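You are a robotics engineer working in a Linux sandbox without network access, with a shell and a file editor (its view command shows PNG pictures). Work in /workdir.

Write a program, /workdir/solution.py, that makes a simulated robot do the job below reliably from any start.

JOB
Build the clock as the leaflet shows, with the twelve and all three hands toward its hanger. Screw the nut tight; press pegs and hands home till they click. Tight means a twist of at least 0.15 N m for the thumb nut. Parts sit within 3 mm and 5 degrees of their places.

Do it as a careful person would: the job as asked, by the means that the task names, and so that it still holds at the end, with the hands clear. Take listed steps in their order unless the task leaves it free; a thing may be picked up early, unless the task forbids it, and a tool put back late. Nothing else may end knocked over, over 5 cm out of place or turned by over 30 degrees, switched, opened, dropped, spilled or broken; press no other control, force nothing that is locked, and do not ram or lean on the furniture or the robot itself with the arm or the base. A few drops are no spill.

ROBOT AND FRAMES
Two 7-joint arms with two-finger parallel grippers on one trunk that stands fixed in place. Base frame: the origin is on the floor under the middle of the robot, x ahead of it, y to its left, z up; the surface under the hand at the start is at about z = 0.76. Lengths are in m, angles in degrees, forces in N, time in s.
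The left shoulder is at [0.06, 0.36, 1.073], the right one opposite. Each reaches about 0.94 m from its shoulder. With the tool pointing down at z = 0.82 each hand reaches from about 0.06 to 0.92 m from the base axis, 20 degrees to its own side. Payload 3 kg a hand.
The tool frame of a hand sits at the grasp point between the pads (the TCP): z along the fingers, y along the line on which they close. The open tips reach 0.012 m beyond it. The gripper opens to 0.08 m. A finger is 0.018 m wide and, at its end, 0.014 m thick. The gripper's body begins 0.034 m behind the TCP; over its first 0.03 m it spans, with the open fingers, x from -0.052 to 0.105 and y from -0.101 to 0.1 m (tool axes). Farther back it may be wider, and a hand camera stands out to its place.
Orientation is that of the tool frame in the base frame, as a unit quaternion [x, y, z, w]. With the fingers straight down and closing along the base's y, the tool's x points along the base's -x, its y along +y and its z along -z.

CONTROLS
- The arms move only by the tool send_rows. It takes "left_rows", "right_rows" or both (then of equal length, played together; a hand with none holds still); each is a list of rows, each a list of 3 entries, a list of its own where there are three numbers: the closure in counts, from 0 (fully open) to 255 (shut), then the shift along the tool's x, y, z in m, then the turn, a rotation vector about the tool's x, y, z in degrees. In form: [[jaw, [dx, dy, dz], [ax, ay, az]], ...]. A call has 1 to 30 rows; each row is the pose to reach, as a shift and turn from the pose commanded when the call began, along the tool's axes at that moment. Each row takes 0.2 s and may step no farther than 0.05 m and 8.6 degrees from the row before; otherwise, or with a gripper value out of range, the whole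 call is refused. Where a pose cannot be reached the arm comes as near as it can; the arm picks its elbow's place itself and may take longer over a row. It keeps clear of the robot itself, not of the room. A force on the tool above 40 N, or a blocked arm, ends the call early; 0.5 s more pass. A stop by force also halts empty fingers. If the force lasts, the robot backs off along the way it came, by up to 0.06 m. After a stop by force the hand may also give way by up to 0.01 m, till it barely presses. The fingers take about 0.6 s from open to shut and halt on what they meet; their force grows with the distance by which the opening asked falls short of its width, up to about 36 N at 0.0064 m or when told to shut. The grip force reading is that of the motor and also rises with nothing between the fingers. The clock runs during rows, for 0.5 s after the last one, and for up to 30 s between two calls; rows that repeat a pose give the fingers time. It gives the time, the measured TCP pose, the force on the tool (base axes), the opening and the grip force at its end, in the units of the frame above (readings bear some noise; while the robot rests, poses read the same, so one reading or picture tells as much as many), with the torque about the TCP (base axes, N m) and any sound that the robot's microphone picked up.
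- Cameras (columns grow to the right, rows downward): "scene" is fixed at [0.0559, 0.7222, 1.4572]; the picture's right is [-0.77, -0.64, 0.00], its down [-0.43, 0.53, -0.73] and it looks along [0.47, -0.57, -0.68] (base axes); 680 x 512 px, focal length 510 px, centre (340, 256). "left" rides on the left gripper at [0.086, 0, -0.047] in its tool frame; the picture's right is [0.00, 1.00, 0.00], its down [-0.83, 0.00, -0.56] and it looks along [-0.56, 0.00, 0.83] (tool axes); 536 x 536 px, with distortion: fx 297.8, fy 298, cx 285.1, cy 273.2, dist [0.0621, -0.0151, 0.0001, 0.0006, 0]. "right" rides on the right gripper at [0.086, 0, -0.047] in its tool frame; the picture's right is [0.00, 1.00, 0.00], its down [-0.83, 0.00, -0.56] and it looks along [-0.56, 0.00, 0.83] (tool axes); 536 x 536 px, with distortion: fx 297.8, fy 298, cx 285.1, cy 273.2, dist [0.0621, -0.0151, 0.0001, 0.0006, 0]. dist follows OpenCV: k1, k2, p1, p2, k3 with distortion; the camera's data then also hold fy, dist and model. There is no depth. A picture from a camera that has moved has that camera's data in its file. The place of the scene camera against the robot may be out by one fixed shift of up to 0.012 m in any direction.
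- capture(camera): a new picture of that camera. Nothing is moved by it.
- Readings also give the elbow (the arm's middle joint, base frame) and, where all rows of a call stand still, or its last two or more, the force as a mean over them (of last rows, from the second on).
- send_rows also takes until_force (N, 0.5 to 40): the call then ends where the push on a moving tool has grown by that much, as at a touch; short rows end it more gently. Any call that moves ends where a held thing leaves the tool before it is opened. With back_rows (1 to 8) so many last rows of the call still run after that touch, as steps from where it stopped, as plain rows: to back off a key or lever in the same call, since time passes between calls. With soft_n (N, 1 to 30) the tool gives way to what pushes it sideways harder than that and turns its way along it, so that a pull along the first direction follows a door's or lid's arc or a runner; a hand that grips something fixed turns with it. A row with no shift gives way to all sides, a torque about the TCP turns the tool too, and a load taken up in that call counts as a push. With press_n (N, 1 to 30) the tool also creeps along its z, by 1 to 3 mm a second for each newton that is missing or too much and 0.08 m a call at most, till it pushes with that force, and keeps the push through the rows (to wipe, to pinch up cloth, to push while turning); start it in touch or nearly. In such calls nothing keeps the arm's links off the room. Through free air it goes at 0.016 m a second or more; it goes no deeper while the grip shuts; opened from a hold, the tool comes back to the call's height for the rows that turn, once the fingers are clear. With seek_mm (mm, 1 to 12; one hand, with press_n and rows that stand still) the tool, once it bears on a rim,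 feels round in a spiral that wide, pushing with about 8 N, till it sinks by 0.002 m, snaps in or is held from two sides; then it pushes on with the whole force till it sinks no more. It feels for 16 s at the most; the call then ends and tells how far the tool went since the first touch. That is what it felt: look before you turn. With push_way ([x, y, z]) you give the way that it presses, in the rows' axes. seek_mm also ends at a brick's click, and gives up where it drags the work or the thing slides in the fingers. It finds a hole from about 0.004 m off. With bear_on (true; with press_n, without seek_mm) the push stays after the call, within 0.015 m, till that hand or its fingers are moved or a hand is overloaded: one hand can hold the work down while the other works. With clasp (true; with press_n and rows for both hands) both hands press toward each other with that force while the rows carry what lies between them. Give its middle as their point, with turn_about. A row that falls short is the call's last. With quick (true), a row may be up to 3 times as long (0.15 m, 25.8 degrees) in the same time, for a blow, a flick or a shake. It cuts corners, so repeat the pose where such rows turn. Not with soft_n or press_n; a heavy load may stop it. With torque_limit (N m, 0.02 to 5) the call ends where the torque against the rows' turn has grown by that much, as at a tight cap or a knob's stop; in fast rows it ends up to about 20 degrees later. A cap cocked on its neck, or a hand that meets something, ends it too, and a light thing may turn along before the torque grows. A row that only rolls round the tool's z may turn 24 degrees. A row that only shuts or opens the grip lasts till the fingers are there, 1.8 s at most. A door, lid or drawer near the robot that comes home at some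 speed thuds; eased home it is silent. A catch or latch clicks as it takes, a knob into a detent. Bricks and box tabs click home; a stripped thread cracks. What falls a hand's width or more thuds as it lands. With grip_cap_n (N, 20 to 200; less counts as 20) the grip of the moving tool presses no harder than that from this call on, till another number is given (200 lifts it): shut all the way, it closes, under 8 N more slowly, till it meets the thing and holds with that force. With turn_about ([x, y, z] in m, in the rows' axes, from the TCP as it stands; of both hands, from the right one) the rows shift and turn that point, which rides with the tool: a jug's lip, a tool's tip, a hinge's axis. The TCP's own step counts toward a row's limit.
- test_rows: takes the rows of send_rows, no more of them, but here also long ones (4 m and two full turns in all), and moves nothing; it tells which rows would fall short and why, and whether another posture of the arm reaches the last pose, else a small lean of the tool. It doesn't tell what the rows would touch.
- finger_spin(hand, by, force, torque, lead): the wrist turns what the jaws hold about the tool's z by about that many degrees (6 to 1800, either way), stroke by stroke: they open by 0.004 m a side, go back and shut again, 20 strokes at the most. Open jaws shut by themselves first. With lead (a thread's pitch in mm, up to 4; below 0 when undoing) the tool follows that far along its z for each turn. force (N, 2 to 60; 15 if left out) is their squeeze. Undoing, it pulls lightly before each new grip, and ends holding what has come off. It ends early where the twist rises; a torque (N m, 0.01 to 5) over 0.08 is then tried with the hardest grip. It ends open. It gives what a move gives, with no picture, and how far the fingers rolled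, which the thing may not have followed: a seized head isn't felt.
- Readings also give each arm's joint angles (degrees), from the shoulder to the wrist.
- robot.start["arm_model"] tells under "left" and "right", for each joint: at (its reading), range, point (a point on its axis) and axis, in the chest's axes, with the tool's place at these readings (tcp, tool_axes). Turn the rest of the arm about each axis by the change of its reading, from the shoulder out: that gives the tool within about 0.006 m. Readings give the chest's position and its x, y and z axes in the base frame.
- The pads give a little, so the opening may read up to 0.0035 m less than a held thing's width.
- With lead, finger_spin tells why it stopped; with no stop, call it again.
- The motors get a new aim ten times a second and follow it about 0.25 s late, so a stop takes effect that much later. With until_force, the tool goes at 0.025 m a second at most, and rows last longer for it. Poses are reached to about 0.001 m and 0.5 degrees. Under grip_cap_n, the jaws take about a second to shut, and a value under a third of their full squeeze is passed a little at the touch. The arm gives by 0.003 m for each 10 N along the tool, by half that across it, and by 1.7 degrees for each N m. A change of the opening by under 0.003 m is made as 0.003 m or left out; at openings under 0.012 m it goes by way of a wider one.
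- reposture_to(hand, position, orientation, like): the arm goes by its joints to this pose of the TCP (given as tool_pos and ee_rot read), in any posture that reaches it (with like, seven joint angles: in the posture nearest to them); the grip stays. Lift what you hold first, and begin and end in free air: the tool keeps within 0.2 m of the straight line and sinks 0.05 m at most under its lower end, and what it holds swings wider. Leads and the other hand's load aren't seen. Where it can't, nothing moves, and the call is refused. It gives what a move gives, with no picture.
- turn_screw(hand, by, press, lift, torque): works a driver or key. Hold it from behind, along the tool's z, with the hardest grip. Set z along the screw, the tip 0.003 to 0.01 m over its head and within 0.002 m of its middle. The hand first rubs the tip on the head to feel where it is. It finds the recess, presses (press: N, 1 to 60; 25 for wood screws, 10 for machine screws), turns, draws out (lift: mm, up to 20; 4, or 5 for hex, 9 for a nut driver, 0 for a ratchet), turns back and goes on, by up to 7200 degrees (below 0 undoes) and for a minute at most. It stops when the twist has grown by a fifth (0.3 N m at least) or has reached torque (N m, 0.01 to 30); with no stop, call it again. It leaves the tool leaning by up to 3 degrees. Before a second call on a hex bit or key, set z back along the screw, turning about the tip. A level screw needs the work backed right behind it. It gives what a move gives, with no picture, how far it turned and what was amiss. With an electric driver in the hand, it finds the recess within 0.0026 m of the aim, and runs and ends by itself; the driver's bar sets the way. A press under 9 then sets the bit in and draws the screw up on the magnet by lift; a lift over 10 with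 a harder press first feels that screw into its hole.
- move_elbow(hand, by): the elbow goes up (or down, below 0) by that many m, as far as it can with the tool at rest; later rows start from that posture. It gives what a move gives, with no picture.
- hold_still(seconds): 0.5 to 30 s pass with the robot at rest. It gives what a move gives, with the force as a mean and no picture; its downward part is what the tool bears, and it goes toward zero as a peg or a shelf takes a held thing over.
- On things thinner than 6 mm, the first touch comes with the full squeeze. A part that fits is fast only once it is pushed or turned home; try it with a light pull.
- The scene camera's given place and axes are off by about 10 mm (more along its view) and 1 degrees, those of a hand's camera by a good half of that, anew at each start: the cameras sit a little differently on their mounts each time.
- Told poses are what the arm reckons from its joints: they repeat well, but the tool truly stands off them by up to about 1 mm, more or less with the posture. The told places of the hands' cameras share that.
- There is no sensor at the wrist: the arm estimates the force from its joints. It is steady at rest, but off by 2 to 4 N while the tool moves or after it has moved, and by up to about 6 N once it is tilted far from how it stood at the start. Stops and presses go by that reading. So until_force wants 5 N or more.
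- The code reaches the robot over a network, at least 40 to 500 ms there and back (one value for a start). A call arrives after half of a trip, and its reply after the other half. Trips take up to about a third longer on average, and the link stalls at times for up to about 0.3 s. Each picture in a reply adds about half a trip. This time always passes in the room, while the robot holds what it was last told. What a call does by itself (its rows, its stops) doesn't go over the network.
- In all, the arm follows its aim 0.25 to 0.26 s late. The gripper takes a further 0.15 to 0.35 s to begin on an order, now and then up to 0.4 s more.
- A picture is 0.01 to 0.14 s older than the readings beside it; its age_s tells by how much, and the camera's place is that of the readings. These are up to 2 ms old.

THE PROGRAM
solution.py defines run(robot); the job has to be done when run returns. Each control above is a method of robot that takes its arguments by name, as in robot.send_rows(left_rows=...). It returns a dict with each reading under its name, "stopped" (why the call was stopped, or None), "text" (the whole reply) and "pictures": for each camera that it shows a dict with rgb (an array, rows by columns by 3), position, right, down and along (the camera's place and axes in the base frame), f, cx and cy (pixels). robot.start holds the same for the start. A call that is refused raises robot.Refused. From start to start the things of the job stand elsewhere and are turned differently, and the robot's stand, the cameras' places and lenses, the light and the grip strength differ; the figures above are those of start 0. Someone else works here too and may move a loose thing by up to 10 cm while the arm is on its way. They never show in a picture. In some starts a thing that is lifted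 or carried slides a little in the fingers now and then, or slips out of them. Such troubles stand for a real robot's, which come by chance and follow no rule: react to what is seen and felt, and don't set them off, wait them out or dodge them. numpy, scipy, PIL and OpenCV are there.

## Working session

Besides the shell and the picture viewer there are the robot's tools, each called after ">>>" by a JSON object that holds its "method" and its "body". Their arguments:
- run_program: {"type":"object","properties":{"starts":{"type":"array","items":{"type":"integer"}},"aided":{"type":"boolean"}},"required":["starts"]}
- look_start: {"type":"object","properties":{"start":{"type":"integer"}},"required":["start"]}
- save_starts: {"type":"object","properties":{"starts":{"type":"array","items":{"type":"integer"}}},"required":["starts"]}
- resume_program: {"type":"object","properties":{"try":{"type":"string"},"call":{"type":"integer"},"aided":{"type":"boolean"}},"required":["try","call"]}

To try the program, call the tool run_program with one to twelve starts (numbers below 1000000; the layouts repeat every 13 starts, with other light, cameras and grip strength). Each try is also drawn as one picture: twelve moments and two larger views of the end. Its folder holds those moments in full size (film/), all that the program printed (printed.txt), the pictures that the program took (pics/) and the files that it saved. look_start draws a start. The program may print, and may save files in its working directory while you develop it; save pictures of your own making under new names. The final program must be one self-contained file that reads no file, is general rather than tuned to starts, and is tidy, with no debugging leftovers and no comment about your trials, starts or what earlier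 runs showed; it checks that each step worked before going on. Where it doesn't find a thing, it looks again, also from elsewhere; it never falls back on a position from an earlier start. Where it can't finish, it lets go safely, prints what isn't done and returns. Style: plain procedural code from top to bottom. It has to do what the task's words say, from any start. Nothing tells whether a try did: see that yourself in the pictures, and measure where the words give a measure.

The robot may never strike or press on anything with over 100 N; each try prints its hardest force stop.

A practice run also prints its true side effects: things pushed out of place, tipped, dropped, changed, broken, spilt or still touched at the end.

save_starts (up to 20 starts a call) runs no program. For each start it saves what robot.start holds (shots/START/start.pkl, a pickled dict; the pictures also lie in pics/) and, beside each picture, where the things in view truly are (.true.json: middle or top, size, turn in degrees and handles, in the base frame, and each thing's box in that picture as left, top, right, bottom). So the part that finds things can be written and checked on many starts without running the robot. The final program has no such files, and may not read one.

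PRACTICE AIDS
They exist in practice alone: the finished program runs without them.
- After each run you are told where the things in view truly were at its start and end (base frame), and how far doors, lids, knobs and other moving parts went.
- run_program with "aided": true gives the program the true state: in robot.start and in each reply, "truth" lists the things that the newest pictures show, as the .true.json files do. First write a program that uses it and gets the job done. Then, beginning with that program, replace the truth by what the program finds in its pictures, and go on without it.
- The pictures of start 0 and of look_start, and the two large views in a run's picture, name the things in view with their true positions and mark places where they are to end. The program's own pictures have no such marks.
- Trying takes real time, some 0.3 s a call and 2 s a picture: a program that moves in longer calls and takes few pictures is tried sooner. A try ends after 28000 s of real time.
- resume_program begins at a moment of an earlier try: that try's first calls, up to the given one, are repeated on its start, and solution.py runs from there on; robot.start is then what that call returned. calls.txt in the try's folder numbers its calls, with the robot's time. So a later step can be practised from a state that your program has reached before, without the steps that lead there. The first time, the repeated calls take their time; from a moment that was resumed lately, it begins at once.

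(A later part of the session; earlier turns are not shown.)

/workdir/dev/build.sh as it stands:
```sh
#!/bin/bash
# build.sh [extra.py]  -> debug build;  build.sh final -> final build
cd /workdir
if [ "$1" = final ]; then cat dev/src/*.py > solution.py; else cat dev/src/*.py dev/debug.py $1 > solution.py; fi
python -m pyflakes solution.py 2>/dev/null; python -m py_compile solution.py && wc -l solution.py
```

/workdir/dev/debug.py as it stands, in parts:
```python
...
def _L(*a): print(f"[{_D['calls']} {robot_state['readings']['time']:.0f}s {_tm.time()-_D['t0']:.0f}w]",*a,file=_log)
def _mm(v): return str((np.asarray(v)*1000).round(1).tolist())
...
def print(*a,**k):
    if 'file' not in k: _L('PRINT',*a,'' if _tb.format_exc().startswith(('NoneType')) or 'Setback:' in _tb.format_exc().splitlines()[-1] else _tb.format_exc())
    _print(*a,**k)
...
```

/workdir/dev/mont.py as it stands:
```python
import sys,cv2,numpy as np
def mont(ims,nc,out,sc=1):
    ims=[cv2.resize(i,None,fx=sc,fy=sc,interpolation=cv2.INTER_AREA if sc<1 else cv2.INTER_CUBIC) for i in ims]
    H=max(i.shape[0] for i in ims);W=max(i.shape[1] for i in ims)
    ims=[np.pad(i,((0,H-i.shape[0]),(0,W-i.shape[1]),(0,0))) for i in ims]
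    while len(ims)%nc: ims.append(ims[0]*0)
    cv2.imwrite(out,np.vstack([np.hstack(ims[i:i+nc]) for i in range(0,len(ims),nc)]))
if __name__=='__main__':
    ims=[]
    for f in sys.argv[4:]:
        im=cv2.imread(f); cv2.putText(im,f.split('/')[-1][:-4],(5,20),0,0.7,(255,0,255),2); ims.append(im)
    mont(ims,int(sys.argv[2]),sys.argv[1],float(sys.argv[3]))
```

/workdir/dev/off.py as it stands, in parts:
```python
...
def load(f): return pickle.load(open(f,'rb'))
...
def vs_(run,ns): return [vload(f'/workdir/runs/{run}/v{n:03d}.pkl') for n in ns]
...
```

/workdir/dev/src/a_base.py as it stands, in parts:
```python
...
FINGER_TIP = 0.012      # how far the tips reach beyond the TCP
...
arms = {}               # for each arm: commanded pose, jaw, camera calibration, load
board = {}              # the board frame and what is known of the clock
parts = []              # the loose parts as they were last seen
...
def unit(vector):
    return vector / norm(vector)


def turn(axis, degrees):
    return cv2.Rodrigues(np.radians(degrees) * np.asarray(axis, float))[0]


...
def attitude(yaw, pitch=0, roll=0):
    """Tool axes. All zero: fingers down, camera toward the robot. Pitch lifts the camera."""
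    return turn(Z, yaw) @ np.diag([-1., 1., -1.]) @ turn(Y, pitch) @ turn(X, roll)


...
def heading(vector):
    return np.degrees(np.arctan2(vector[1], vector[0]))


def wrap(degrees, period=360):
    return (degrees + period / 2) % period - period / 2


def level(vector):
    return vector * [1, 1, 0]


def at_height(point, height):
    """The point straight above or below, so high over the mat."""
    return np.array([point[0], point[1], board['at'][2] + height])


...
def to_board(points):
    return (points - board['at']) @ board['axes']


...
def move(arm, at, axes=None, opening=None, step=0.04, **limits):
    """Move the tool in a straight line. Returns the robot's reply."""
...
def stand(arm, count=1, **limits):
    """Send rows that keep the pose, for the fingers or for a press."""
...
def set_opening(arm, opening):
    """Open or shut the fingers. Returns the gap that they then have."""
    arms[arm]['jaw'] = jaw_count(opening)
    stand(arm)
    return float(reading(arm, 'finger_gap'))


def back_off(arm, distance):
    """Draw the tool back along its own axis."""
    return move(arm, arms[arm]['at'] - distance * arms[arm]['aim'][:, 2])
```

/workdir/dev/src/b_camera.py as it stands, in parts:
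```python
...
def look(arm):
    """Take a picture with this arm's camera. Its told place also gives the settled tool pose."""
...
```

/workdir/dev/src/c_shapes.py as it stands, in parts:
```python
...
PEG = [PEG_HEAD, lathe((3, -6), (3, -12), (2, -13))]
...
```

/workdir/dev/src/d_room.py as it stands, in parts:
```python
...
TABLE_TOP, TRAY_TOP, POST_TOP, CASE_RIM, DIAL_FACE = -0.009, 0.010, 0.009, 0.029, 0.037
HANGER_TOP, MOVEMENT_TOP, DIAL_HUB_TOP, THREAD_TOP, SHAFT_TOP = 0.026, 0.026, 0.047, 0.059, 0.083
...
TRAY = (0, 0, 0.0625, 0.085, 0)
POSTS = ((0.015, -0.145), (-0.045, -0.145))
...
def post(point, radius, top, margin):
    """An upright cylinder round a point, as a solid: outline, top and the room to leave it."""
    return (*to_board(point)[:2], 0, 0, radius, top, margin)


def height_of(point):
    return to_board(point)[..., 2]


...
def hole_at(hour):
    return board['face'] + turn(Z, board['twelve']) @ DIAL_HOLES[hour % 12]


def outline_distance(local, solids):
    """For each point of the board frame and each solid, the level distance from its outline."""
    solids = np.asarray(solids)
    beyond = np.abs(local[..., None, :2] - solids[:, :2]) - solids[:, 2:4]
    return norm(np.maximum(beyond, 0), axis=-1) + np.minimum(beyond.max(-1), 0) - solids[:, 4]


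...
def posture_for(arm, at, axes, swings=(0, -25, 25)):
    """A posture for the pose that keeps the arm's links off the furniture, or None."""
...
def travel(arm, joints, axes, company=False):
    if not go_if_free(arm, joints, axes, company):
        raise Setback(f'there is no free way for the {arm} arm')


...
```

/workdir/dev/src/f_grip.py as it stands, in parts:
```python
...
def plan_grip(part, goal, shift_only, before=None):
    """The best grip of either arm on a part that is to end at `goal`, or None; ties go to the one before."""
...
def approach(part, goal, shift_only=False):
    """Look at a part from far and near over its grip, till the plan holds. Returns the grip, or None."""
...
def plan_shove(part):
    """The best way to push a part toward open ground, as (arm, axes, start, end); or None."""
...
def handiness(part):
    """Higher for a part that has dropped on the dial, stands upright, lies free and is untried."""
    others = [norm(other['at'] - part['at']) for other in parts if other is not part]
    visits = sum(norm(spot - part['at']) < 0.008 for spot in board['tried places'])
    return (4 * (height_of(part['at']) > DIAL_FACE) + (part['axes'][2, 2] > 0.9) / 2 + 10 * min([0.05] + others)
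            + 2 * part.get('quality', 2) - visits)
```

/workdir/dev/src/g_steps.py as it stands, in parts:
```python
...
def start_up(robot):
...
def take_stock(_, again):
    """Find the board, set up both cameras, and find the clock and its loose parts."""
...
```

View /tmp/o.png

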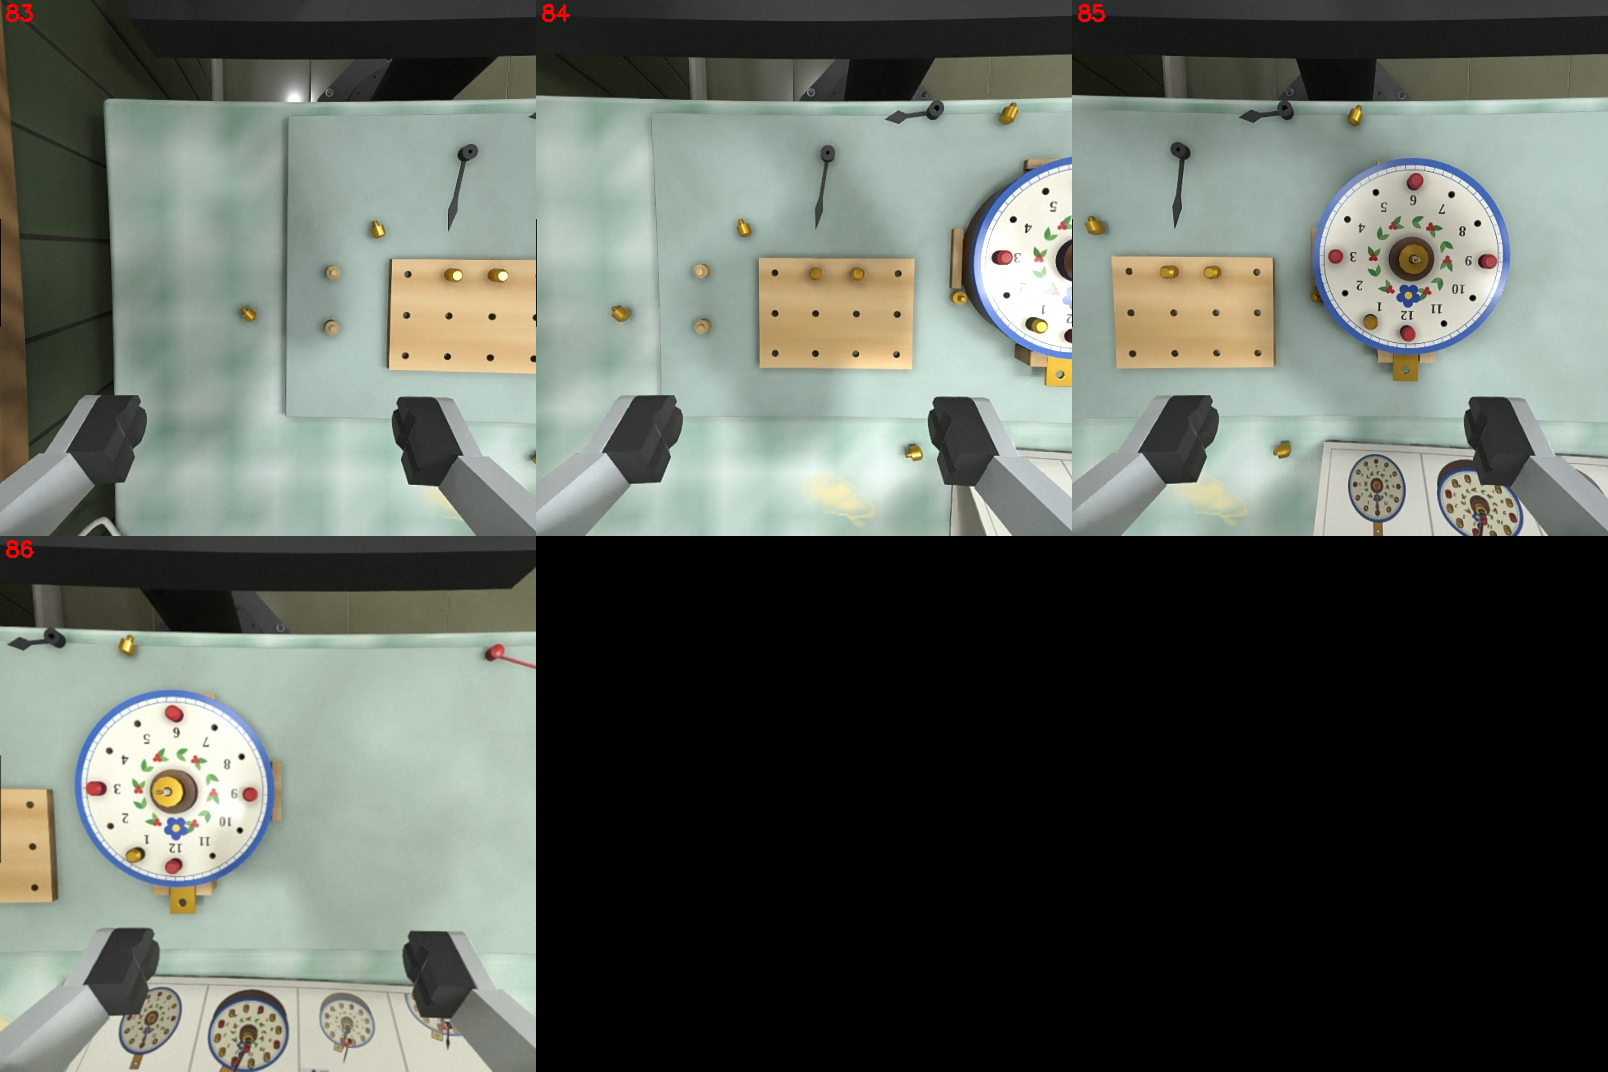

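```bash
cd /workdir/dev; cat > t34.py <<'E'
from off import *
import sys
seed=int(sys.argv[1]); N=int(sys.argv[2])
v=vs_('040_start156',[127])[0]
board['failed grips']=[]
sh=to_board(board['shaft'])
real=[post(board['shaft'],0.092,CASE_RIM,0)]+[(sh[0]+dx,sh[1]+dy,0.007 if dx else 0.03,0.007 if dy else 0.03,0,HANGER_TOP,0) for dx,dy in ((0.1,0),(-0.1,0),(0,0.1),(0,-0.1))]+[(*TRAY,TRAY_TOP,0)]+[(*s,0,0,0.006,0.02,0) for s in POSTS]
real=np.array(real)
rng=np.random.default_rng(seed); out=[]
def sample_pose():
    while True:
        a=rng.uniform(0,2*np.pi); r=rng.uniform(0.097,0.125)
        spot=board['shaft']+r*np.array([np.cos(a),np.sin(a),0])
        if rng.random()<0.2: at,axes=at_height(spot,0.006),turn(X,180)
        else: at,axes=at_height(spot,0.007),turn(Z,rng.uniform(0,360))@turn(Y,90)
        pts=np.concatenate(PEG)@axes.T+at
        d=outline_distance(to_board(pts),real).min()
        if 0<d<0.005: return at,axes
for i in range(N):
    at,axes=sample_pose()
    p={'kind':'gold peg','at':at,'axes':axes}; parts[:]=[p]
    g=plan_grip(p,hole_at(11)+0.006*Z,False); s=None if g else plan_shove(p)
    out.append((to_board(at)-sh,axes,bool(g),bool(s)))
    if not g: print(((to_board(at)-sh)*1000).round(),'up' if axes[2,2]<-.5 else round(heading(-axes[:,2])),'shove' if s else 'NONE',flush=True)
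print(len(out),'grip',sum(o[2] for o in out),'shove',sum(o[3] for o in out))
pickle.dump(out,open(f'/tmp/mc{seed}.pkl','wb'))
E
(OMP_NUM_THREADS=1 timeout 550 python t34.py 1 70 > /tmp/m1.txt &  OMP_NUM_THREADS=1 timeout 550 python t34.py 2 70 > /tmp/m2.txt; wait); cat /tmp/m1.txt /tmp/m2.txt
```

```text
[-84.  59.   7.] 90 NONE
[-37. -95.   7.] -178 NONE
[-39. 101.   7.] -108 NONE
[118.  -9.   7.] 51 NONE
[-46. -92.   7.] 16 NONE
[-90.  44.   7.] 69 NONE
[ 70. -73.   7.] 13 NONE
[-41. -98.   7.] 82 NONE
[88. 45.  6.] up NONE
[ 94. -44.   7.] -6 NONE
[ 45. -93.   7.] 51 NONE
[91. 44.  7.] 149 NONE
[-48.  88.   7.] 68 NONE
[115.  29.   7.] -60 NONE
[122.  -7.   7.] 163 NONE
[-118.  -13.    7.] 118 shove
[117.  -5.   6.] up NONE
[115.  27.   6.] up NONE
[84. 55.  7.] 104 NONE
[-79.  68.   7.] 23 shove
[116.  22.   7.] -73 NONE
[-55. -85.   7.] 127 NONE
70 grip 48 shove 2
[ 47. -88.   6.] up NONE
[61. 83.  7.] -71 NONE
[96. 38.  7.] 97 NONE
[-15. 116.   7.] -153 NONE
[-63.  81.   7.] -115 NONE
[-95.  40.   6.] up NONE
[  39. -100.    7.] 6 NONE
[-57. -85.   7.] 110 NONE
[ 95. -38.   7.] 4 NONE
[-86. -54.   7.] 155 NONE
[-43.  92.   7.] -132 NONE
[117. -35.   7.] -172 shove
[-42. -99.   7.] -83 NONE
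[ 39. 101.   7.] -8 NONE
[118.   2.   7.] 129 NONE
[40. 95.  6.] up NONE
[ 36. -93.   7.] -5 NONE
[122.  15.   7.] 177 NONE
[42. 97.  7.] -112 NONE
[ -8. 118.   7.] 23 shove
[121.   4.   7.] 115 NONE
[-68.  74.   7.] -155 NONE
[-79. -60.   7.] -90 NONE
[48. 88.  7.] -8 NONE
70 grip 46 shove 2
```

```bash
cd /workdir/dev; for r in 157 159; do grep -n "force\b.*40\|40 N" ../runs/040_start$r/log.txt | cut -c1-260; done; echo; for r in 157 152 159; do echo == $r; grep -B5 "did not close" ../runs/040_start$r/log.txt | cut -c1-200; done
```

```text
453:[708 1212s 2738w]     send_rows right {} [0.5536, -0.1269, 0.7932] F [-1.7, 2.1, 6.7] gap 0.0 ['stopped in row 1 (right hand): the force on the tool passed its limit at 40 N (the readings are from after the stop); the commanded pose is now the measured one
67:[117 194s 393w]     send_rows left {'until_force': 6} [0.5703, 0.1001, 0.8226] F [1.4, 0.2, 2.2] gap 0.0406 ["stopped in row 20 (left hand): the force on the tool changed by as much as was asked; the commanded pose now lies on the row's line, as far along a
323:[536 979s 2364w]     send_rows left {'until_force': 7} [0.7402, 0.1279, 0.7938] F [-1.9, -1.3, 2.1] gap 0.0137 ["stopped in row 3 (left hand): the force on the tool changed by as much as was asked; the commanded pose now lies on the row's line, as far alon
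324:[537 980s 2366w]     send_rows left {'until_force': 7} [0.7405, 0.1278, 0.7933] F [-1.8, -3.0, 0.3] gap 0.0137 ["stopped in row 2 (left hand): the force on the tool changed by as much as was asked; the commanded pose now lies on the row's line, as far alon
423:[699 1277s 3036w]     send_rows right {'press_n': 22} [0.5706, 0.1, 0.8495] F [0.8, -1.8, 2.8] gap 0.0133 ['stopped in row 4 (right hand): the force on the tool passed its limit at 40 N (the readings are from after the stop); the commanded pose is now the 

== 157
[347 652s 1518w] look_again v78 0.1c red peg b[30.5, 101.3, 7.0] up-0.00 hd-151.1 err[-1.7, 0.1, 0.0] true yaw-152 tilt90 q0.95 n1
[347 652s 1523w] plan_grip v78 5.4c right shift c17.7 [59, 0, 0] b[33.6, 106.4, 15.5] w0.0165 o0.022
[350 661s 1533w] look_again v79 0.4c red peg b[30.6, 101.2, 7.0] up-0.00 hd-151.5 err[-1.6, 0.1, 0.0] true yaw-152 tilt90 q0.95 n2
[350 661s 1539w] plan_grip v79 5.4c right shift c19.1 [58, 0, 0] b[33.8, 106.3, 19.0] w0.0165 o0.022
[353 671s 1552w]     send_rows right {} [0.6632, -0.0177, 0.7873] F [0.1, 0.9, 0.3] gap 0.0 ['stopped in row 1 (right hand): the held thing left the tool; the commanded pose is now the measured one']
[354 672s 1553w] PRINT Setback: the fingers did not close on the red peg. 
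--
[449 828s 1874w] plan_grip v99 0.2c left hand over c6.2 [-27, 0, 0] b[103.9, 203.6, 14.2] w0.006 o0.014
[452 833s 1882w] look_again v100 0.2c gold peg b[120.4, 195.3, 7.0] up-0.00 hd153.9 err[-0.9, 0.4, 0.0] true yaw146 tilt93 q0.91 n3
[452 833s 1882w] plan_grip v100 0.2c left hand over c6.1 [-26, 10, 0] b[105.1, 202.8, 15.2] w0.006 o0.014
[455 836s 1887w] look_again v101 0.3c gold peg b[120.1, 195.4, 7.0] up0.00 hd155.1 err[-1.3, 0.5, -0.0] true yaw146 tilt93 q0.90 n4
[455 836s 1887w] plan_grip v101 0.2c left hand over c4.8 [-25, 10, 0] b[104.5, 202.6, 15.2] w0.006 o0.014
[461 844s 1899w] PRINT Setback: the fingers did not close on the gold peg. 
--
[702 1190s 2700w] look_again v142 0.1c gold peg b[-69.6, 1.1, 7.0] up0.00 hd-120.2 err[-0.4, 0.5, -0.0] true yaw-119 tilt90 q0.93 n1
[702 1190s 2708w] plan_grip v142 7.4c right shift c20.7 [60, 0, 12] b[-75.0, -2.7, 19.7] w0.014 o0.022
[705 1201s 2718w] look_again v143 0.2c gold peg b[-70.6, 1.2, 7.0] up-0.00 hd-119.7 err[-1.3, 0.5, 0.0] true yaw-119 tilt90 q0.91 n2
[705 1201s 2725w] plan_grip v143 7.3c right shift c18.5 [60, 0, 12] b[-75.9, -2.7, 19.7] w0.014 o0.022
[708 1212s 2738w]     send_rows right {} [0.5536, -0.1269, 0.7932] F [-1.7, 2.1, 6.7] gap 0.0 ['stopped in row 1 (right hand): the force on the tool passed its limit at 40 N (the readings are from aft
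[709 1214s 2742w] PRINT Setback: the fingers did not close on the gold peg. 
--
[761 1299s 2903w] plan_grip v155 7.3c right shift c18.8 [-120, 0, -12] b[-75.9, -2.7, 19.7] w0.014 o0.022
[764 1310s 2915w] look_again v156 0.1c gold peg b[-68.3, -0.8, 7.0] up0.00 hd-114.0 err[-0.8, 0.4, 0.0] true yaw-114 tilt90 q0.95 n1
[764 1310s 2923w] plan_grip v156 7.8c right shift c21.4 [-114, 0, -12] b[-70.8, 0.3, 19.7] w0.014 o0.022
[767 1321s 2934w] look_again v157 0.2c gold peg b[-68.4, -0.6, 7.0] up-0.00 hd-114.4 err[-0.9, 0.6, 0.0] true yaw-114 tilt90 q0.93 n2
[767 1321s 2942w] plan_grip v157 7.7c right shift c21.3 [-114, 0, -12] b[-70.9, 0.5, 19.7] w0.014 o0.022
[771 1335s 2963w] PRINT Setback: the fingers did not close on the gold peg. 
--
[788 1370s 3014w] plan_grip v163 7.2c right shift c22.8 [66, 0, 12] b[-69.4, 3.7, 19.7] w0.014 o0.022
[790 1380s 3025w] look_again v164 0.1c gold peg b[-67.4, -1.7, 7.0] up0.00 hd-111.9 err[-0.8, 0.5, -0.0] true yaw-111 tilt90 q0.95 n1
[790 1380s 3034w] plan_grip v164 8.0c right shift c21.3 [68, 0, 12] b[-70.0, -0.7, 19.7] w0.014 o0.022
[793 1392s 3046w] look_again v165 0.2c gold peg b[-67.6, -1.7, 7.0] up0.00 hd-113.8 err[-1.0, 0.5, -0.0] true yaw-111 tilt90 q0.93 n2
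[793 1392s 3054w] plan_grip v165 8.1c right shift c21.3 [66, 0, 12] b[-70.1, -0.6, 19.7] w0.014 o0.022
[797 1406s 3074w] PRINT Setback: the fingers did not close on the gold peg. 
== 152
[137 191s 383w] plan_grip v39 2.1c right fit c0.4 [0, 0, 0] b[-142.4, -169.7, 13.5] w0.027 o0.035
[139 195s 390w] look_again v40 0.1c nut b[-141.2, -169.8, 4.5] up1.00 hd-180.0 err[1.0, -0.2, 0.5] true yaw178 tilt0 q0.84 n1
[139 195s 390w] plan_grip v40 0.1c right fit c0.1 [0, 0, 0] b[-141.2, -169.8, 13.5] w0.027 o0.035
[142 199s 396w] look_again v41 0.3c nut b[-141.5, -169.4, 4.5] up1.00 hd6.8 err[0.8, 0.1, 0.5] true yaw178 tilt0 q0.89 n2
[142 199s 397w] plan_grip v41 0.1c right fit c0.0 [0, 0, 0] b[-141.5, -169.4, 13.5] w0.027 o0.035
[146 204s 406w] PRINT Setback: the fingers did not close on the nut. 
== 159
[533 974s 2357w] look_again v112 0.3c gold peg b[116.1, 234.8, 7.0] up-0.00 hd107.0 err[-0.3, 0.3, 0.0] true yaw107 tilt90 q0.92 n4
[533 974s 2357w] plan_grip v112 0.3c left hand over c8.6 [-73, 0, 0] b[110.7, 252.5, 17.5] w0.006 o0.014
[535 978s 2361w]     send_rows left {'until_force': 7} [0.7411, 0.1287, 0.7975] F [0.3, -3.8, 0.4] gap 0.0137 ["stopped in row 4 (left hand): the force on the tool changed by as much as was asked; the
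[536 979s 2364w]     send_rows left {'until_force': 7} [0.7402, 0.1279, 0.7938] F [-1.9, -1.3, 2.1] gap 0.0137 ["stopped in row 3 (left hand): the force on the tool changed by as much as was asked; th
[537 980s 2366w]     send_rows left {'until_force': 7} [0.7405, 0.1278, 0.7933] F [-1.8, -3.0, 0.3] gap 0.0137 ["stopped in row 2 (left hand): the force on the tool changed by as much as was asked; th
[538 981s 2367w] PRINT Setback: the fingers did not close on the gold peg. 
```

```bash
cd /workdir/dev; cat > t35.py <<'E'
import glob,re,collections
rows=[]
for f in sorted(glob.glob('/workdir/runs/03[6-9]_*/log.txt')+glob.glob('/workdir/runs/04*/log.txt')):
    last=None; kind=''
    for l in open(f):
        m=re.search(r'look_again\S* v\d+ \S+ (.*?) b\[',l)
        if m: kind=m.group(1)
        m=re.search(r'plan_grip v\d+ \S+ (\w+) (.*?) c([\d.]+) (\[.*?\]) b(\[.*?\]) w([\d.]+)',l)
        if m: last=(float(m.group(3)),m.group(2),m.group(4),m.group(6),kind,m.group(5))
        if ' pick_up ' in l: rows.append((last,True,f))
        if 'did not close' in l: rows.append((last,False,f))
for lo,hi in ((0,3),(3,6),(6,9),(9,12),(12,15),(15,18),(18,21),(21,99)):
    r=[x for x in rows if lo<=x[0][0]<hi]; print(lo,hi,len(r),'fail',sum(not x[1] for x in r))
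for x in rows:
    if not x[1] or x[0][0]>14: print(x[1],x[0],x[2].split('/')[3])
E
python t35.py; grep -c "shove v" ../runs/0{36,37,39,40}_*/log.txt | grep -v ":0"
```

```text
0 3 545 fail 11
3 6 46 fail 3
6 9 83 fail 1
9 12 35 fail 1
12 15 11 fail 0
15 18 4 fail 0
18 21 4 fail 3
21 99 2 fail 2
False (1.1, 'hand over', '[120, 0, 0]', '0.006', 'red peg', '[53.9, 154.7, 33.0]') 037_start126
True (15.4, 'shift', '[-5, -12, 0]', '0.019', 'gold peg', '[162.0, 90.0, 6.8]') 037_start128
False (2.4, 'hand over', '[155, 0, 0]', '0.006', 'gold peg', '[-143.0, 114.1, 17.5]') 037_start130
False (0.6, 'hand over', '[-173, 0, 0]', '0.006', 'gold peg', '[83.8, -111.5, 14.2]') 037_start135
False (1.9, 'hand over', '[45, -10, 2]', '0.006', 'red peg', '[67.3, 152.7, 32.5]') 037_start136
False (0.1, 'hand over', '[-45, -3, -9]', '0.006', 'red peg', '[7.8, 348.9, 32.4]') 037_start136
False (0.4, 'hand over', '[30, 0, 0]', '0.006', 'red peg', '[56.6, 305.6, 31.9]') 037_start136
False (0.9, 'hand over', '[15, 0, 0]', '0.006', 'red peg', '[57.8, 155.7, 27.5]') 037_start136
False (0.0, 'hand over', '[-30, 0, 0]', '0.006', 'red peg', '[-153.8, 124.4, 31.6]') 037_start136
False (0.8, 'hand over', '[150, 0, 0]', '0.006', 'red peg', '[54.6, 155.1, 32.1]') 037_start136
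False (0.0, 'fit', '[0, 0, 0]', '0.027', 'nut', '[-125.0, -202.0, 13.5]') 039_start137
False (9.7, 'shift', '[-86, 0, 0]', '0.01', 'second hand', '[-222.6, 452.6, 14.5]') 039_start137
True (14.8, 'shift', '[85, -12, 0]', '0.014', 'gold peg', '[163.6, 84.4, 6.3]') 039_start141
False (3.4, 'hand over', '[-80, 0, 0]', '0.006', 'red peg', '[87.6, 144.0, 14.2]') 039_start143
False (5.0, 'hand over', '[-80, 10, 0]', '0.006', 'red peg', '[90.6, 143.3, 15.2]') 039_start143
True (19.9, 'shift', '[-62, 25, 0]', '0.019', 'red peg', '[26.8, 100.7, 17.7]') 039_start144
False (18.5, 'shift', '[-118, 0, -12]', '0.014', 'gold peg', '[-75.3, -3.3, 19.7]') 039_start144
True (16.7, 'shift', '[67, 0, 12]', '0.014', 'gold peg', '[-75.5, 1.7, 19.7]') 039_start144
True (16.0, 'shift', '[-13, 0, 0]', '0.0165', 'red peg', '[137.2, 246.3, 6.5]') 040_start150
False (0.0, 'fit', '[0, 0, 0]', '0.027', 'nut', '[-141.5, -169.4, 13.5]') 040_start152
True (15.3, 'shift', '[176, 10, 0]', '0.019', 'gold peg', '[162.1, 90.1, 6.9]') 040_start154
False (19.1, 'shift', '[58, 0, 0]', '0.0165', 'red peg', '[33.8, 106.3, 19.0]') 040_start157
False (4.8, 'hand over', '[-25, 10, 0]', '0.006', 'gold peg', '[104.5, 202.6, 15.2]') 040_start157
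False (18.5, 'shift', '[60, 0, 12]', '0.014', 'gold peg', '[-75.9, -2.7, 19.7]') 040_start157
False (21.3, 'shift', '[-114, 0, -12]', '0.014', 'gold peg', '[-70.9, 0.5, 19.7]') 040_start157
False (21.3, 'shift', '[66, 0, 12]', '0.014', 'gold peg', '[-70.1, -0.6, 19.7]') 040_start157
False (8.6, 'hand over', '[-73, 0, 0]', '0.006', 'gold peg', '[110.7, 252.5, 17.5]') 040_start159
../runs/037_start136/log.txt:3
../runs/040_start156/log.txt:8
../runs/040_start157/log.txt:3
```

```bash
cd /workdir/dev; grep -h -B6 "pick_up" ../runs/0{39,40}_*/log.txt | awk '/look_again.* nut /{n=1} /look_again/&&!/ nut /{n=0} /pick_up/&&n{print $NF}' | sort | tr '\n' ' '; echo; cat xr.py; cat x8.py | head -30; cat > x9.py <<'E'

def _true(arm,at):
    v=look(arm); T=[t for t in v['truth'] if 'peg' in t['name']]
    t=min(T,key=lambda t:norm(np.array(t['centre'])-at)); return f"{_mm(to_board(np.array(t['centre'])))} yaw{t['yaw']} tilt{t.get('tilt')}"
def _drag(part,off,force,overlap,dist=0.03,step=0.002):
    arm='right'; axis=unit(level(-part['axes'][:,2])); way=turn(Z,off)@axis
    yaw=wrap(heading(way),180); axes=attitude(yaw)
    spot=at_height(part['at']+0.0015*axis,height_of(part['at'])+0.007)
    start=spot+way*(0.009-overlap)+FINGER_TIP*Z
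    travel(arm,posture_for(arm,start+0.05*Z,axes),axes); move(arm,start+0.05*Z,axes,0.05)
    _L('BEFORE',off,force,overlap,'way',way,_true(arm,part['at'])); move(arm,start+0.02*Z,axes,0); move(arm,start+0.001*Z,step=0.005)
    stand(arm,4,press_n=force,bear_on=True); _L('  z',_mm(arms[arm]['at']-start))
    move(arm,arms[arm]['at']+way*dist,step=step,press_n=force); _L('  z',_mm(arms[arm]['at']-start))
    move(arm,arms[arm]['at']+0.05*Z); set_opening(arm,0.05)
    _L('AFTER',_true(arm,part['at']+way*0.015))
def run(robot):
    start_up(robot); take_stock(None,False)
    P=[p for p in parts if 'peg' in p['kind'] and abs(p['axes'][2,2])<0.3 and handiness(p)>0 and to_board(p['at'])[0]>-0.17 and to_board(p['at'])[0]<0.12 and to_board(p['at'])[1]<0.08]
    for p,(off,f,o) in zip(P,[(0,5,0.009),(180,5,0.005),(90,5,0.009),(0,3,0.005),(30,5,0.005),(180,8,0.005)]):
        try:
            approach(p,board['shaft']); back_off('right',0.04); _drag(p,off,f,o)
        except Exception: _L(_tb.format_exc())
E
./build.sh dev/x9.py
```

```text
0.0047 0.0049 0.005 0.0254 0.0255 0.0255 0.0255 0.0255 0.0255 0.0255 0.0256 0.0256 0.0256 0.0256 0.0257 0.0257 0.0258 0.0259 0.0259 0.0259 0.0259 0.026 0.026 0.026 0.0261 0.0261 0.0262 0.0262 

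def restore(robot,run,n):
    start=robot.start
    d=_pk.load(open(f'/workdir/runs/{run}/v{n:03d}.pkl','rb'))
    st=_pk.load(open('/workdir/shots/0/start.pkl','rb'))
    robot_state.update(robot=robot, readings=dict(start), model=start.get('arm_model',st['arm_model']), clicks=0,
                       chest_at=np.array(start['chest position']), chest_axes=np.transpose(start['chest axes']))
    arms.update(d['arms']); board.clear(); board.update(blocked=[]); board.update(d['board']); parts[:]=d['parts']
    for h in ARMS: adopt_pose(h); arms[h]['aim']=arms[h]['axes']
def watch(tag):
    r=robot_state['robot'].capture(camera='scene')
    _print(tag,round(r.get('time',robot_state['readings']['time']),1),[(t['centre'],t['yaw'],t['tilt']) for t in r['truth'] if 'peg' in t['name'] and t['centre'][0]<0.34])
def run(robot):
    global call
    restore(robot,'037_start130',22)
    try:
        watch('start')
        part=min(parts,key=lambda p:norm(to_board(p['at'])[:2]-[-0.204,0.167]))
        grip=plan_grip(part,board['shaft'],True)
        for k in range(2): call('hold_still',seconds=25); watch('wait')
        pick_up(part,grip); watch('picked')
        call('hold_still',seconds=10); watch('wait')

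        inner=call
        def call(c,**k):
            r=inner(c,**k); watch(c+str(r['right_tool_pos'])); return r
        put_down(grip['arm'])
        call('hold_still',seconds=10)
    except Exception: _print(_tb.format_exc()[-1200:])
2480 solution.py
```

>>> {"method": "run_program", "body": {"starts": [159], "aided": true}}

```text
start 159: the program ran to its end; ended at 211 s after 128 calls; force stops 1, the hardest at 40 N; side effects: none; picture: runs/041_start159/film.png
truly, at the start (base frame, m): rubber washer middle [0.645, -0.27, 0.779], turned -90.0 degrees; clock dial middle [0.639, 0.42, 0.778], turned -19.0 degrees; brass washer middle [0.585, -0.27, 0.779], turned -90.0 degrees; thumb nut middle [0.738, -0.249, 0.773], turned -29.0 degrees; gold hour peg middle [0.422, 0.019, 0.776], turned 92.0 degrees; gold hour peg middle [0.741, 0.112, 0.776], turned -58.0 degrees; red hour peg middle [0.46, -0.144, 0.776], turned 141.0 degrees; gold hour peg middle [0.548, -0.141, 0.776], turned -28.0 degrees; gold hour peg middle [0.537, -0.316, 0.776], turned 116.0 degrees; red hour peg middle [0.623, -0.226, 0.776], turned 158.0 degrees; gold hour peg middle [0.63, -0.147, 0.781], turned -90.0 degrees; gold hour peg middle [0.586, -0.103, 0.781], turned -90.0 degrees; red hour peg middle [0.713, -0.02, 0.776], turned -69.0 degrees; gold hour peg middle [0.484, -0.277, 0.776], turned 95.0 degrees; gold hour peg middle [0.427, -0.174, 0.776], turned -105.0 degrees; red hour peg middle [0.716, -0.155, 0.776], turned -3.0 degrees
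truly, at the end (base frame, m): rubber washer middle [0.645, -0.27, 0.779], turned -90.0 degrees; clock dial middle [0.639, 0.42, 0.778], turned -19.0 degrees; thumb nut middle [0.738, -0.249, 0.773], turned -29.0 degrees; gold hour peg middle [0.426, 0.019, 0.776], turned 12.0 degrees; gold hour peg middle [0.745, 0.113, 0.776], turned 17.0 degrees; gold hour peg middle [0.557, -0.141, 0.779], turned 16.0 degrees; red hour peg middle [0.624, -0.221, 0.776], turned 76.0 degrees; gold hour peg middle [0.63, -0.147, 0.781], turned -90.0 degrees; gold hour peg middle [0.586, -0.103, 0.781], turned -90.0 degrees; red hour peg middle [0.71, -0.021, 0.776], turned -164.0 degrees; red hour peg middle [0.713, -0.157, 0.776], turned -116.0 degrees; hour hand middle [0.418, 0.114, 0.773], turned 170.0 degrees; second hand middle [0.474, 0.245, 0.774], turned 71.0 degrees; drying box door middle [0.951, -0.176, 0.887], turned to 0.0 degrees (shut 0.0, open 110.0); clock work board middle [0.585, 0.1, 0.777], turned -90.0 degrees; clock case middle [0.589, 0.1, 0.81], turned -90.0 degrees
truly, parts that move: drying box door turns from 0 (shut) to 110 (open) degrees: 0 at the start, 0 to 0 on the way, 0 at the end
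```

```bash
cd /workdir/dev; grep -A8 "BEFORE" ../runs/041_start159/log.txt | grep -v "plan_grip\|look_again" | cut -c1-230
```

```text
[57 98s 148w] BEFORE 0 5 0.009 way [ 0.5323 -0.8465  0.    ] [-92.8, -191.3, 7.0] yaw116.0 tilt90
[60 104s 158w]     send_rows right {'press_n': 5} [0.5364, -0.3142, 0.795] F [0.0, 1.5, 5.5] gap 0.0 []
[60 104s 158w]   z [0.3, -0.1, 0.0]
[61 107s 168w]     send_rows right {'press_n': 5} [0.5522, -0.3398, 0.7856] F [1.5, 2.0, 3.4] gap 0.0 []
[61 107s 168w]   z [16.1, -25.7, -9.4]
[64 110s 172w] AFTER [-98.8, -214.3, -2.0] yaw-116.0 tilt90
--
[73 122s 190w] BEFORE 180 5 0.005 way [ 0.7801 -0.6256  0.    ] [-78.8, -13.3, 7.0] yaw51.0 tilt90
[76 127s 199w]     send_rows right {'press_n': 5} [0.5558, -0.1407, 0.7948] F [0.2, -0.6, 5.6] gap 0.0 []
[76 127s 199w]   z [0.7, 0.8, -0.2]
[77 131s 214w]     send_rows right {'press_n': 5} [0.5746, -0.1574, 0.7904] F [-0.1, -0.7, -0.6] gap 0.007 ['stopped in row 15 (right hand): the force on the tool passed its limit at 40 N (the readings are from after the stop); th
[77 131s 214w]   z [19.5, -15.9, -4.6]
[80 134s 219w] AFTER [-72.8, -16.3, 10.0] yaw16.0 tilt134
--
[89 149s 240w] BEFORE 90 5 0.009 way [0.99   0.1409 0.    ] [-149.8, -153.3, 7.0] yaw-172.0 tilt90
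[92 154s 249w]     send_rows right {'press_n': 5} [0.4799, -0.2753, 0.7948] F [-0.7, -0.4, 4.8] gap 0.0 []
[92 154s 249w]   z [0.2, 0.2, -0.2]
[93 158s 268w]     send_rows right {'press_n': 5} [0.51, -0.2711, 0.7938] F [2.7, -2.2, 3.4] gap 0.0 []
[93 158s 268w]   z [29.9, 4.5, -0.2]
[96 160s 274w] AFTER [-128.8, -150.3, 7.0] yaw8.0 tilt90
--
[105 176s 295w] BEFORE 0 3 0.005 way [ 0.9904 -0.1384  0.    ] [-5.8, -98.3, 7.0] yaw82.0 tilt90
[108 180s 303w]     send_rows right {'press_n': 3} [0.6256, -0.2218, 0.7947] F [-0.9, -0.7, 4.0] gap 0.0 []
[108 180s 303w]   z [0.2, 0.6, -0.3]
[109 184s 312w]     send_rows right {'press_n': 3} [0.6547, -0.2266, 0.7843] F [-0.8, -1.4, -0.1] gap 0.0 []
[109 184s 312w]   z [29.3, -4.2, -10.7]
[112 187s 316w] AFTER [-4.8, -96.3, 7.0] yaw76.0 tilt90
--
[121 199s 333w] BEFORE 30 5 0.005 way [-0.9652 -0.2614  0.    ] [87.2, -26.3, 7.0] yaw75.0 tilt90
[124 204s 343w]     send_rows right {'press_n': 5} [0.7144, -0.1517, 0.7949] F [-2.2, 0.0, 4.1] gap 0.0 []
[124 204s 343w]   z [-0.2, 0.0, -0.1]
[125 208s 356w]     send_rows right {'press_n': 5} [0.689, -0.1584, 0.7906] F [9.2, 0.7, 6.8] gap 0.0 []
[125 208s 356w]   z [-25.6, -6.7, -4.4]
[128 210s 361w] AFTER [83.2, -32.3, 7.0] yaw-116.0 tilt90
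```

```bash
cd /workdir/dev; python - <<'E'
import json,glob
for f in glob.glob('/workdir/shots/0/pics/*scene*.true.json'):
    T=json.load(open(f)); T=T if isinstance(T,list) else T.get('things',T)
    for t in T:
        if any(k in t['name'] for k in ('case','dial','board','nut')): print({k:v for k,v in t.items() if k!='box'})
E
sed -n '447,530p' ../runs/040_start157/log.txt | grep -v "^      [a-z]" | cut -c1-170 | grep -v "step_aside\|track_dial\|peg_stands"
```

```text
{'name': 'clock dial', 'centre': [0.474, 0.387, 0.778], 'size': [0.19, 0.19, 0.018], 'yaw': 38.0, 'tilt': 0, 'foot_top_z': [0.769, 0.787]}
{'name': 'thumb nut', 'centre': [0.525, -0.315, 0.773], 'size': [0.027, 0.027, 0.009], 'yaw': -42.0, 'tilt': 0, 'foot_top_z': [0.769, 0.778]}
[699 1180s 2684w] attempt v141 1.0c ==== set_peg 8 True
[699 1180s 2691w] plan_grip v141 7.2c right shift c18.7 [62, 0, 12] b[-75.5, -3.3, 19.7] w0.014 o0.022
[702 1190s 2700w] look_again v142 0.1c gold peg b[-69.6, 1.1, 7.0] up0.00 hd-120.2 err[-0.4, 0.5, -0.0] true yaw-119 tilt90 q0.93 n1
[702 1190s 2708w] plan_grip v142 7.4c right shift c20.7 [60, 0, 12] b[-75.0, -2.7, 19.7] w0.014 o0.022
[705 1201s 2718w] look_again v143 0.2c gold peg b[-70.6, 1.2, 7.0] up-0.00 hd-119.7 err[-1.3, 0.5, 0.0] true yaw-119 tilt90 q0.91 n2
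[705 1201s 2725w] plan_grip v143 7.3c right shift c18.5 [60, 0, 12] b[-75.9, -2.7, 19.7] w0.014 o0.022
[708 1212s 2738w]     send_rows right {} [0.5536, -0.1269, 0.7932] F [-1.7, 2.1, 6.7] gap 0.0 ['stopped in row 1 (right hand): the force on the tool passed its limit at 4
[709 1214s 2742w] PRINT Setback: the fingers did not close on the gold peg. 
[724 1233s 2775w] list_parts v148 7.5c 
[726 1244s 2785w] plan_grip v149 0.1c left hand over c3.0 [77, 0, 0] b[-161.5, 302.0, 17.5] w0.006 o0.014
[729 1251s 2794w] look_again v150 0.1c gold peg b[-156.6, 320.3, 7.0] up0.00 hd-104.7 err[-0.9, 0.3, 0.0] true yaw76 tilt90 q0.87 n1
[729 1251s 2794w] plan_grip v150 0.1c left hand over c2.4 [75, 0, 0] b[-161.3, 302.5, 17.5] w0.006 o0.014
[732 1255s 2799w] look_again v151 0.2c gold peg b[-156.5, 320.6, 7.0] up0.00 hd-105.2 err[-0.8, 0.5, -0.0] true yaw76 tilt90 q0.88 n2
[732 1255s 2799w] plan_grip v151 0.1c left hand over c2.4 [75, 0, 0] b[-161.4, 302.8, 17.5] w0.006 o0.014
[738 1263s 2810w] pick_up v151 0.0c left hand over gap 0.0045
[742 1274s 2828w]   prior left hold[-15.0, 0.0, 10.5] ax[-1. -0. -0.] gold peg b[-1.1, -52.7, 103.5] up0.71 hd89.9 err[-1.1, 0.2, 0.1] true yaw-78 tilt45
[742 1274s 2828w] see_load v152 0.0c left hold[-15.2, 0.0, 8.7] ax[-1.  0.  0.] gold peg b[-1.1, -51.6, 105.0] up0.71 hd89.9 err[-1.1, 1.3, 1.5] true yaw-78 tilt45
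[749 1282s 2841w] hand_over v153 0.5c left right
[752 1288s 2852w]   prior right hold[0.0, -0.0, 9.0] ax[-0. -0. -1.] gold peg b[-22.6, 285.9, 83.4] up1.00 hd160.5 err[-3.0, -0.6, -0.1] true yaw32 tilt0
[752 1288s 2852w] see_load v154 0.0c right hold[-0.1, -0.1, 9.3] ax[ 0.02 -0.   -1.  ] gold peg b[-22.7, 285.9, 83.1] up1.00 hd-167.1 err[-3.1, -0.6, -0.4] true yaw32 til
[754 1291s 2858w]     send_rows right {'press_n': 7} [0.5953, 0.1585, 0.8278] F [-2.6, -0.5, 8.2] gap 0.0123 []
[754 1291s 2858w] touch_with_peg v154 0.0c 0.8278 miss[0.7, 0.2, 0.6]
[755 1291s 2859w] see_tip v155 0.0c right hold[0.3, 0.0, 9.0] ax[-0.01  0.   -1.  ] gold peg b[-33.4, 282.9, 50.0] up1.00 hd12.4 err[-2.7, -0.6, 0.5] true yaw32 tilt1 tru
[758 1294s 2873w]     send_rows right {'press_n': 7} [0.6048, 0.1612, 0.8268] F [-2.1, 3.3, 5.4] gap 0.0123 []
[758 1294s 2873w] touch_with_peg v155 0.0c 0.8268 miss[0.2, -0.1, 1.2]
[759 1296s 2887w]     send_rows right {'press_n': 22} [0.6055, 0.1618, 0.8204] F [-8.3, -5.7, 21.8] gap 0.0123 ['heard: snap']
[761 1299s 2896w] attempt v155 31.4c ==== set_peg 10 True
[761 1299s 2903w] plan_grip v155 7.3c right shift c18.8 [-120, 0, -12] b[-75.9, -2.7, 19.7] w0.014 o0.022
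[764 1310s 2915w] look_again v156 0.1c gold peg b[-68.3, -0.8, 7.0] up0.00 hd-114.0 err[-0.8, 0.4, 0.0] true yaw-114 tilt90 q0.95 n1
[764 1310s 2923w] plan_grip v156 7.8c right shift c21.4 [-114, 0, -12] b[-70.8, 0.3, 19.7] w0.014 o0.022
[767 1321s 2934w] look_again v157 0.2c gold peg b[-68.4, -0.6, 7.0] up-0.00 hd-114.4 err[-0.9, 0.6, 0.0] true yaw-114 tilt90 q0.93 n2
[767 1321s 2942w] plan_grip v157 7.7c right shift c21.3 [-114, 0, -12] b[-70.9, 0.5, 19.7] w0.014 o0.022
[771 1335s 2963w] PRINT Setback: the fingers did not close on the gold peg. 
[786 1359s 2996w] list_parts v162 6.6c 
[788 1370s 3014w] plan_grip v163 7.2c right shift c22.8 [66, 0, 12] b[-69.4, 3.7, 19.7] w0.014 o0.022
[790 1380s 3025w] look_again v164 0.1c gold peg b[-67.4, -1.7, 7.0] up0.00 hd-111.9 err[-0.8, 0.5, -0.0] true yaw-111 tilt90 q0.95 n1
[790 1380s 3034w] plan_grip v164 8.0c right shift c21.3 [68, 0, 12] b[-70.0, -0.7, 19.7] w0.014 o0.022
[793 1392s 3046w] look_again v165 0.2c gold peg b[-67.6, -1.7, 7.0] up0.00 hd-113.8 err[-1.0, 0.5, -0.0] true yaw-111 tilt90 q0.93 n2
[793 1392s 3054w] plan_grip v165 8.1c right shift c21.3 [66, 0, 12] b[-70.1, -0.6, 19.7] w0.014 o0.022
[797 1406s 3074w] PRINT Setback: the fingers did not close on the gold peg. 
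[811 1423s 3105w] list_parts v170 6.5c 
[813 1433s 3119w] plan_shove v171 1.5c right [0, 0, 0] [-75.9, 28.5, 14.0] [-76.0, -8.5, 14.0]
[813 1433s 3120w] plan_shove v171 1.5c right [0, 0, 0] [-75.9, 28.5, 14.0] [-76.0, -8.5, 14.0]
[820 1448s 3145w] shove v171 1.6c gold peg
[820 1448s 3147w] plan_grip v171 1.5c right shift c10.3 [-22, 0, 0] b[-82.9, -36.6, 13.5] w0.019 o0.027
[822 1450s 3151w] look_again v172 0.1c gold peg b[-73.9, -28.2, 7.0] up0.00 hd-89.2 err[-0.9, 0.7, -0.0] true yaw-90 tilt90 q0.95 n1
[822 1450s 3152w] plan_grip v172 0.6c right shift c9.2 [1, 0, 0] b[-77.4, -31.8, 13.5] w0.019 o0.027
[825 1454s 3157w] look_again v173 0.2c gold peg b[-74.4, -28.2, 7.0] up0.00 hd-89.5 err[-1.3, 0.7, -0.0] true yaw-90 tilt90 q0.93 n2
[825 1454s 3158w] plan_grip v173 0.3c right shift c7.8 [0, 0, 0] b[-74.4, -31.7, 13.5] w0.019 o0.027
[829 1460s 3164w] pick_up v173 0.0c right shift gap 0.0182
[834 1466s 3174w] put_down v173 0.1c right None
[834 1466s 3174w] plan_grip v173 0.0c right hand over c0.6 [60, 0, 0] b[-104.1, -131.1, 14.2] w0.006 o0.014
[836 1469s 3178w] look_again v174 0.1c gold peg b[-94.5, -114.2, 7.0] up0.00 hd-118.5 err[-1.1, 0.1, 0.0] true yaw-120 tilt90 q0.92 n1
[836 1469s 3178w] plan_grip v174 0.0c right hand over c0.1 [62, 0, 0] b[-103.4, -130.4, 14.2] w0.006 o0.014
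[839 1472s 3183w] look_again v175 0.2c gold peg b[-94.5, -114.2, 7.0] up0.00 hd-119.3 err[-1.1, 0.2, -0.0] true yaw-120 tilt90 q0.91 n2
[839 1472s 3183w] plan_grip v175 0.0c right hand over c0.0 [61, 0, 0] b[-103.6, -130.3, 14.2] w0.006 o0.014
[845 1480s 3195w] pick_up v175 0.0c right hand over gap 0.0045
[849 1488s 3209w]   prior right hold[-15.0, 0.0, 7.2] ax[-1. -0. -0.] gold peg b[0.3, -19.3, 105.8] up0.71 hd-89.9 err[-0.7, -0.3, -0.7] true yaw-79 tilt45
```

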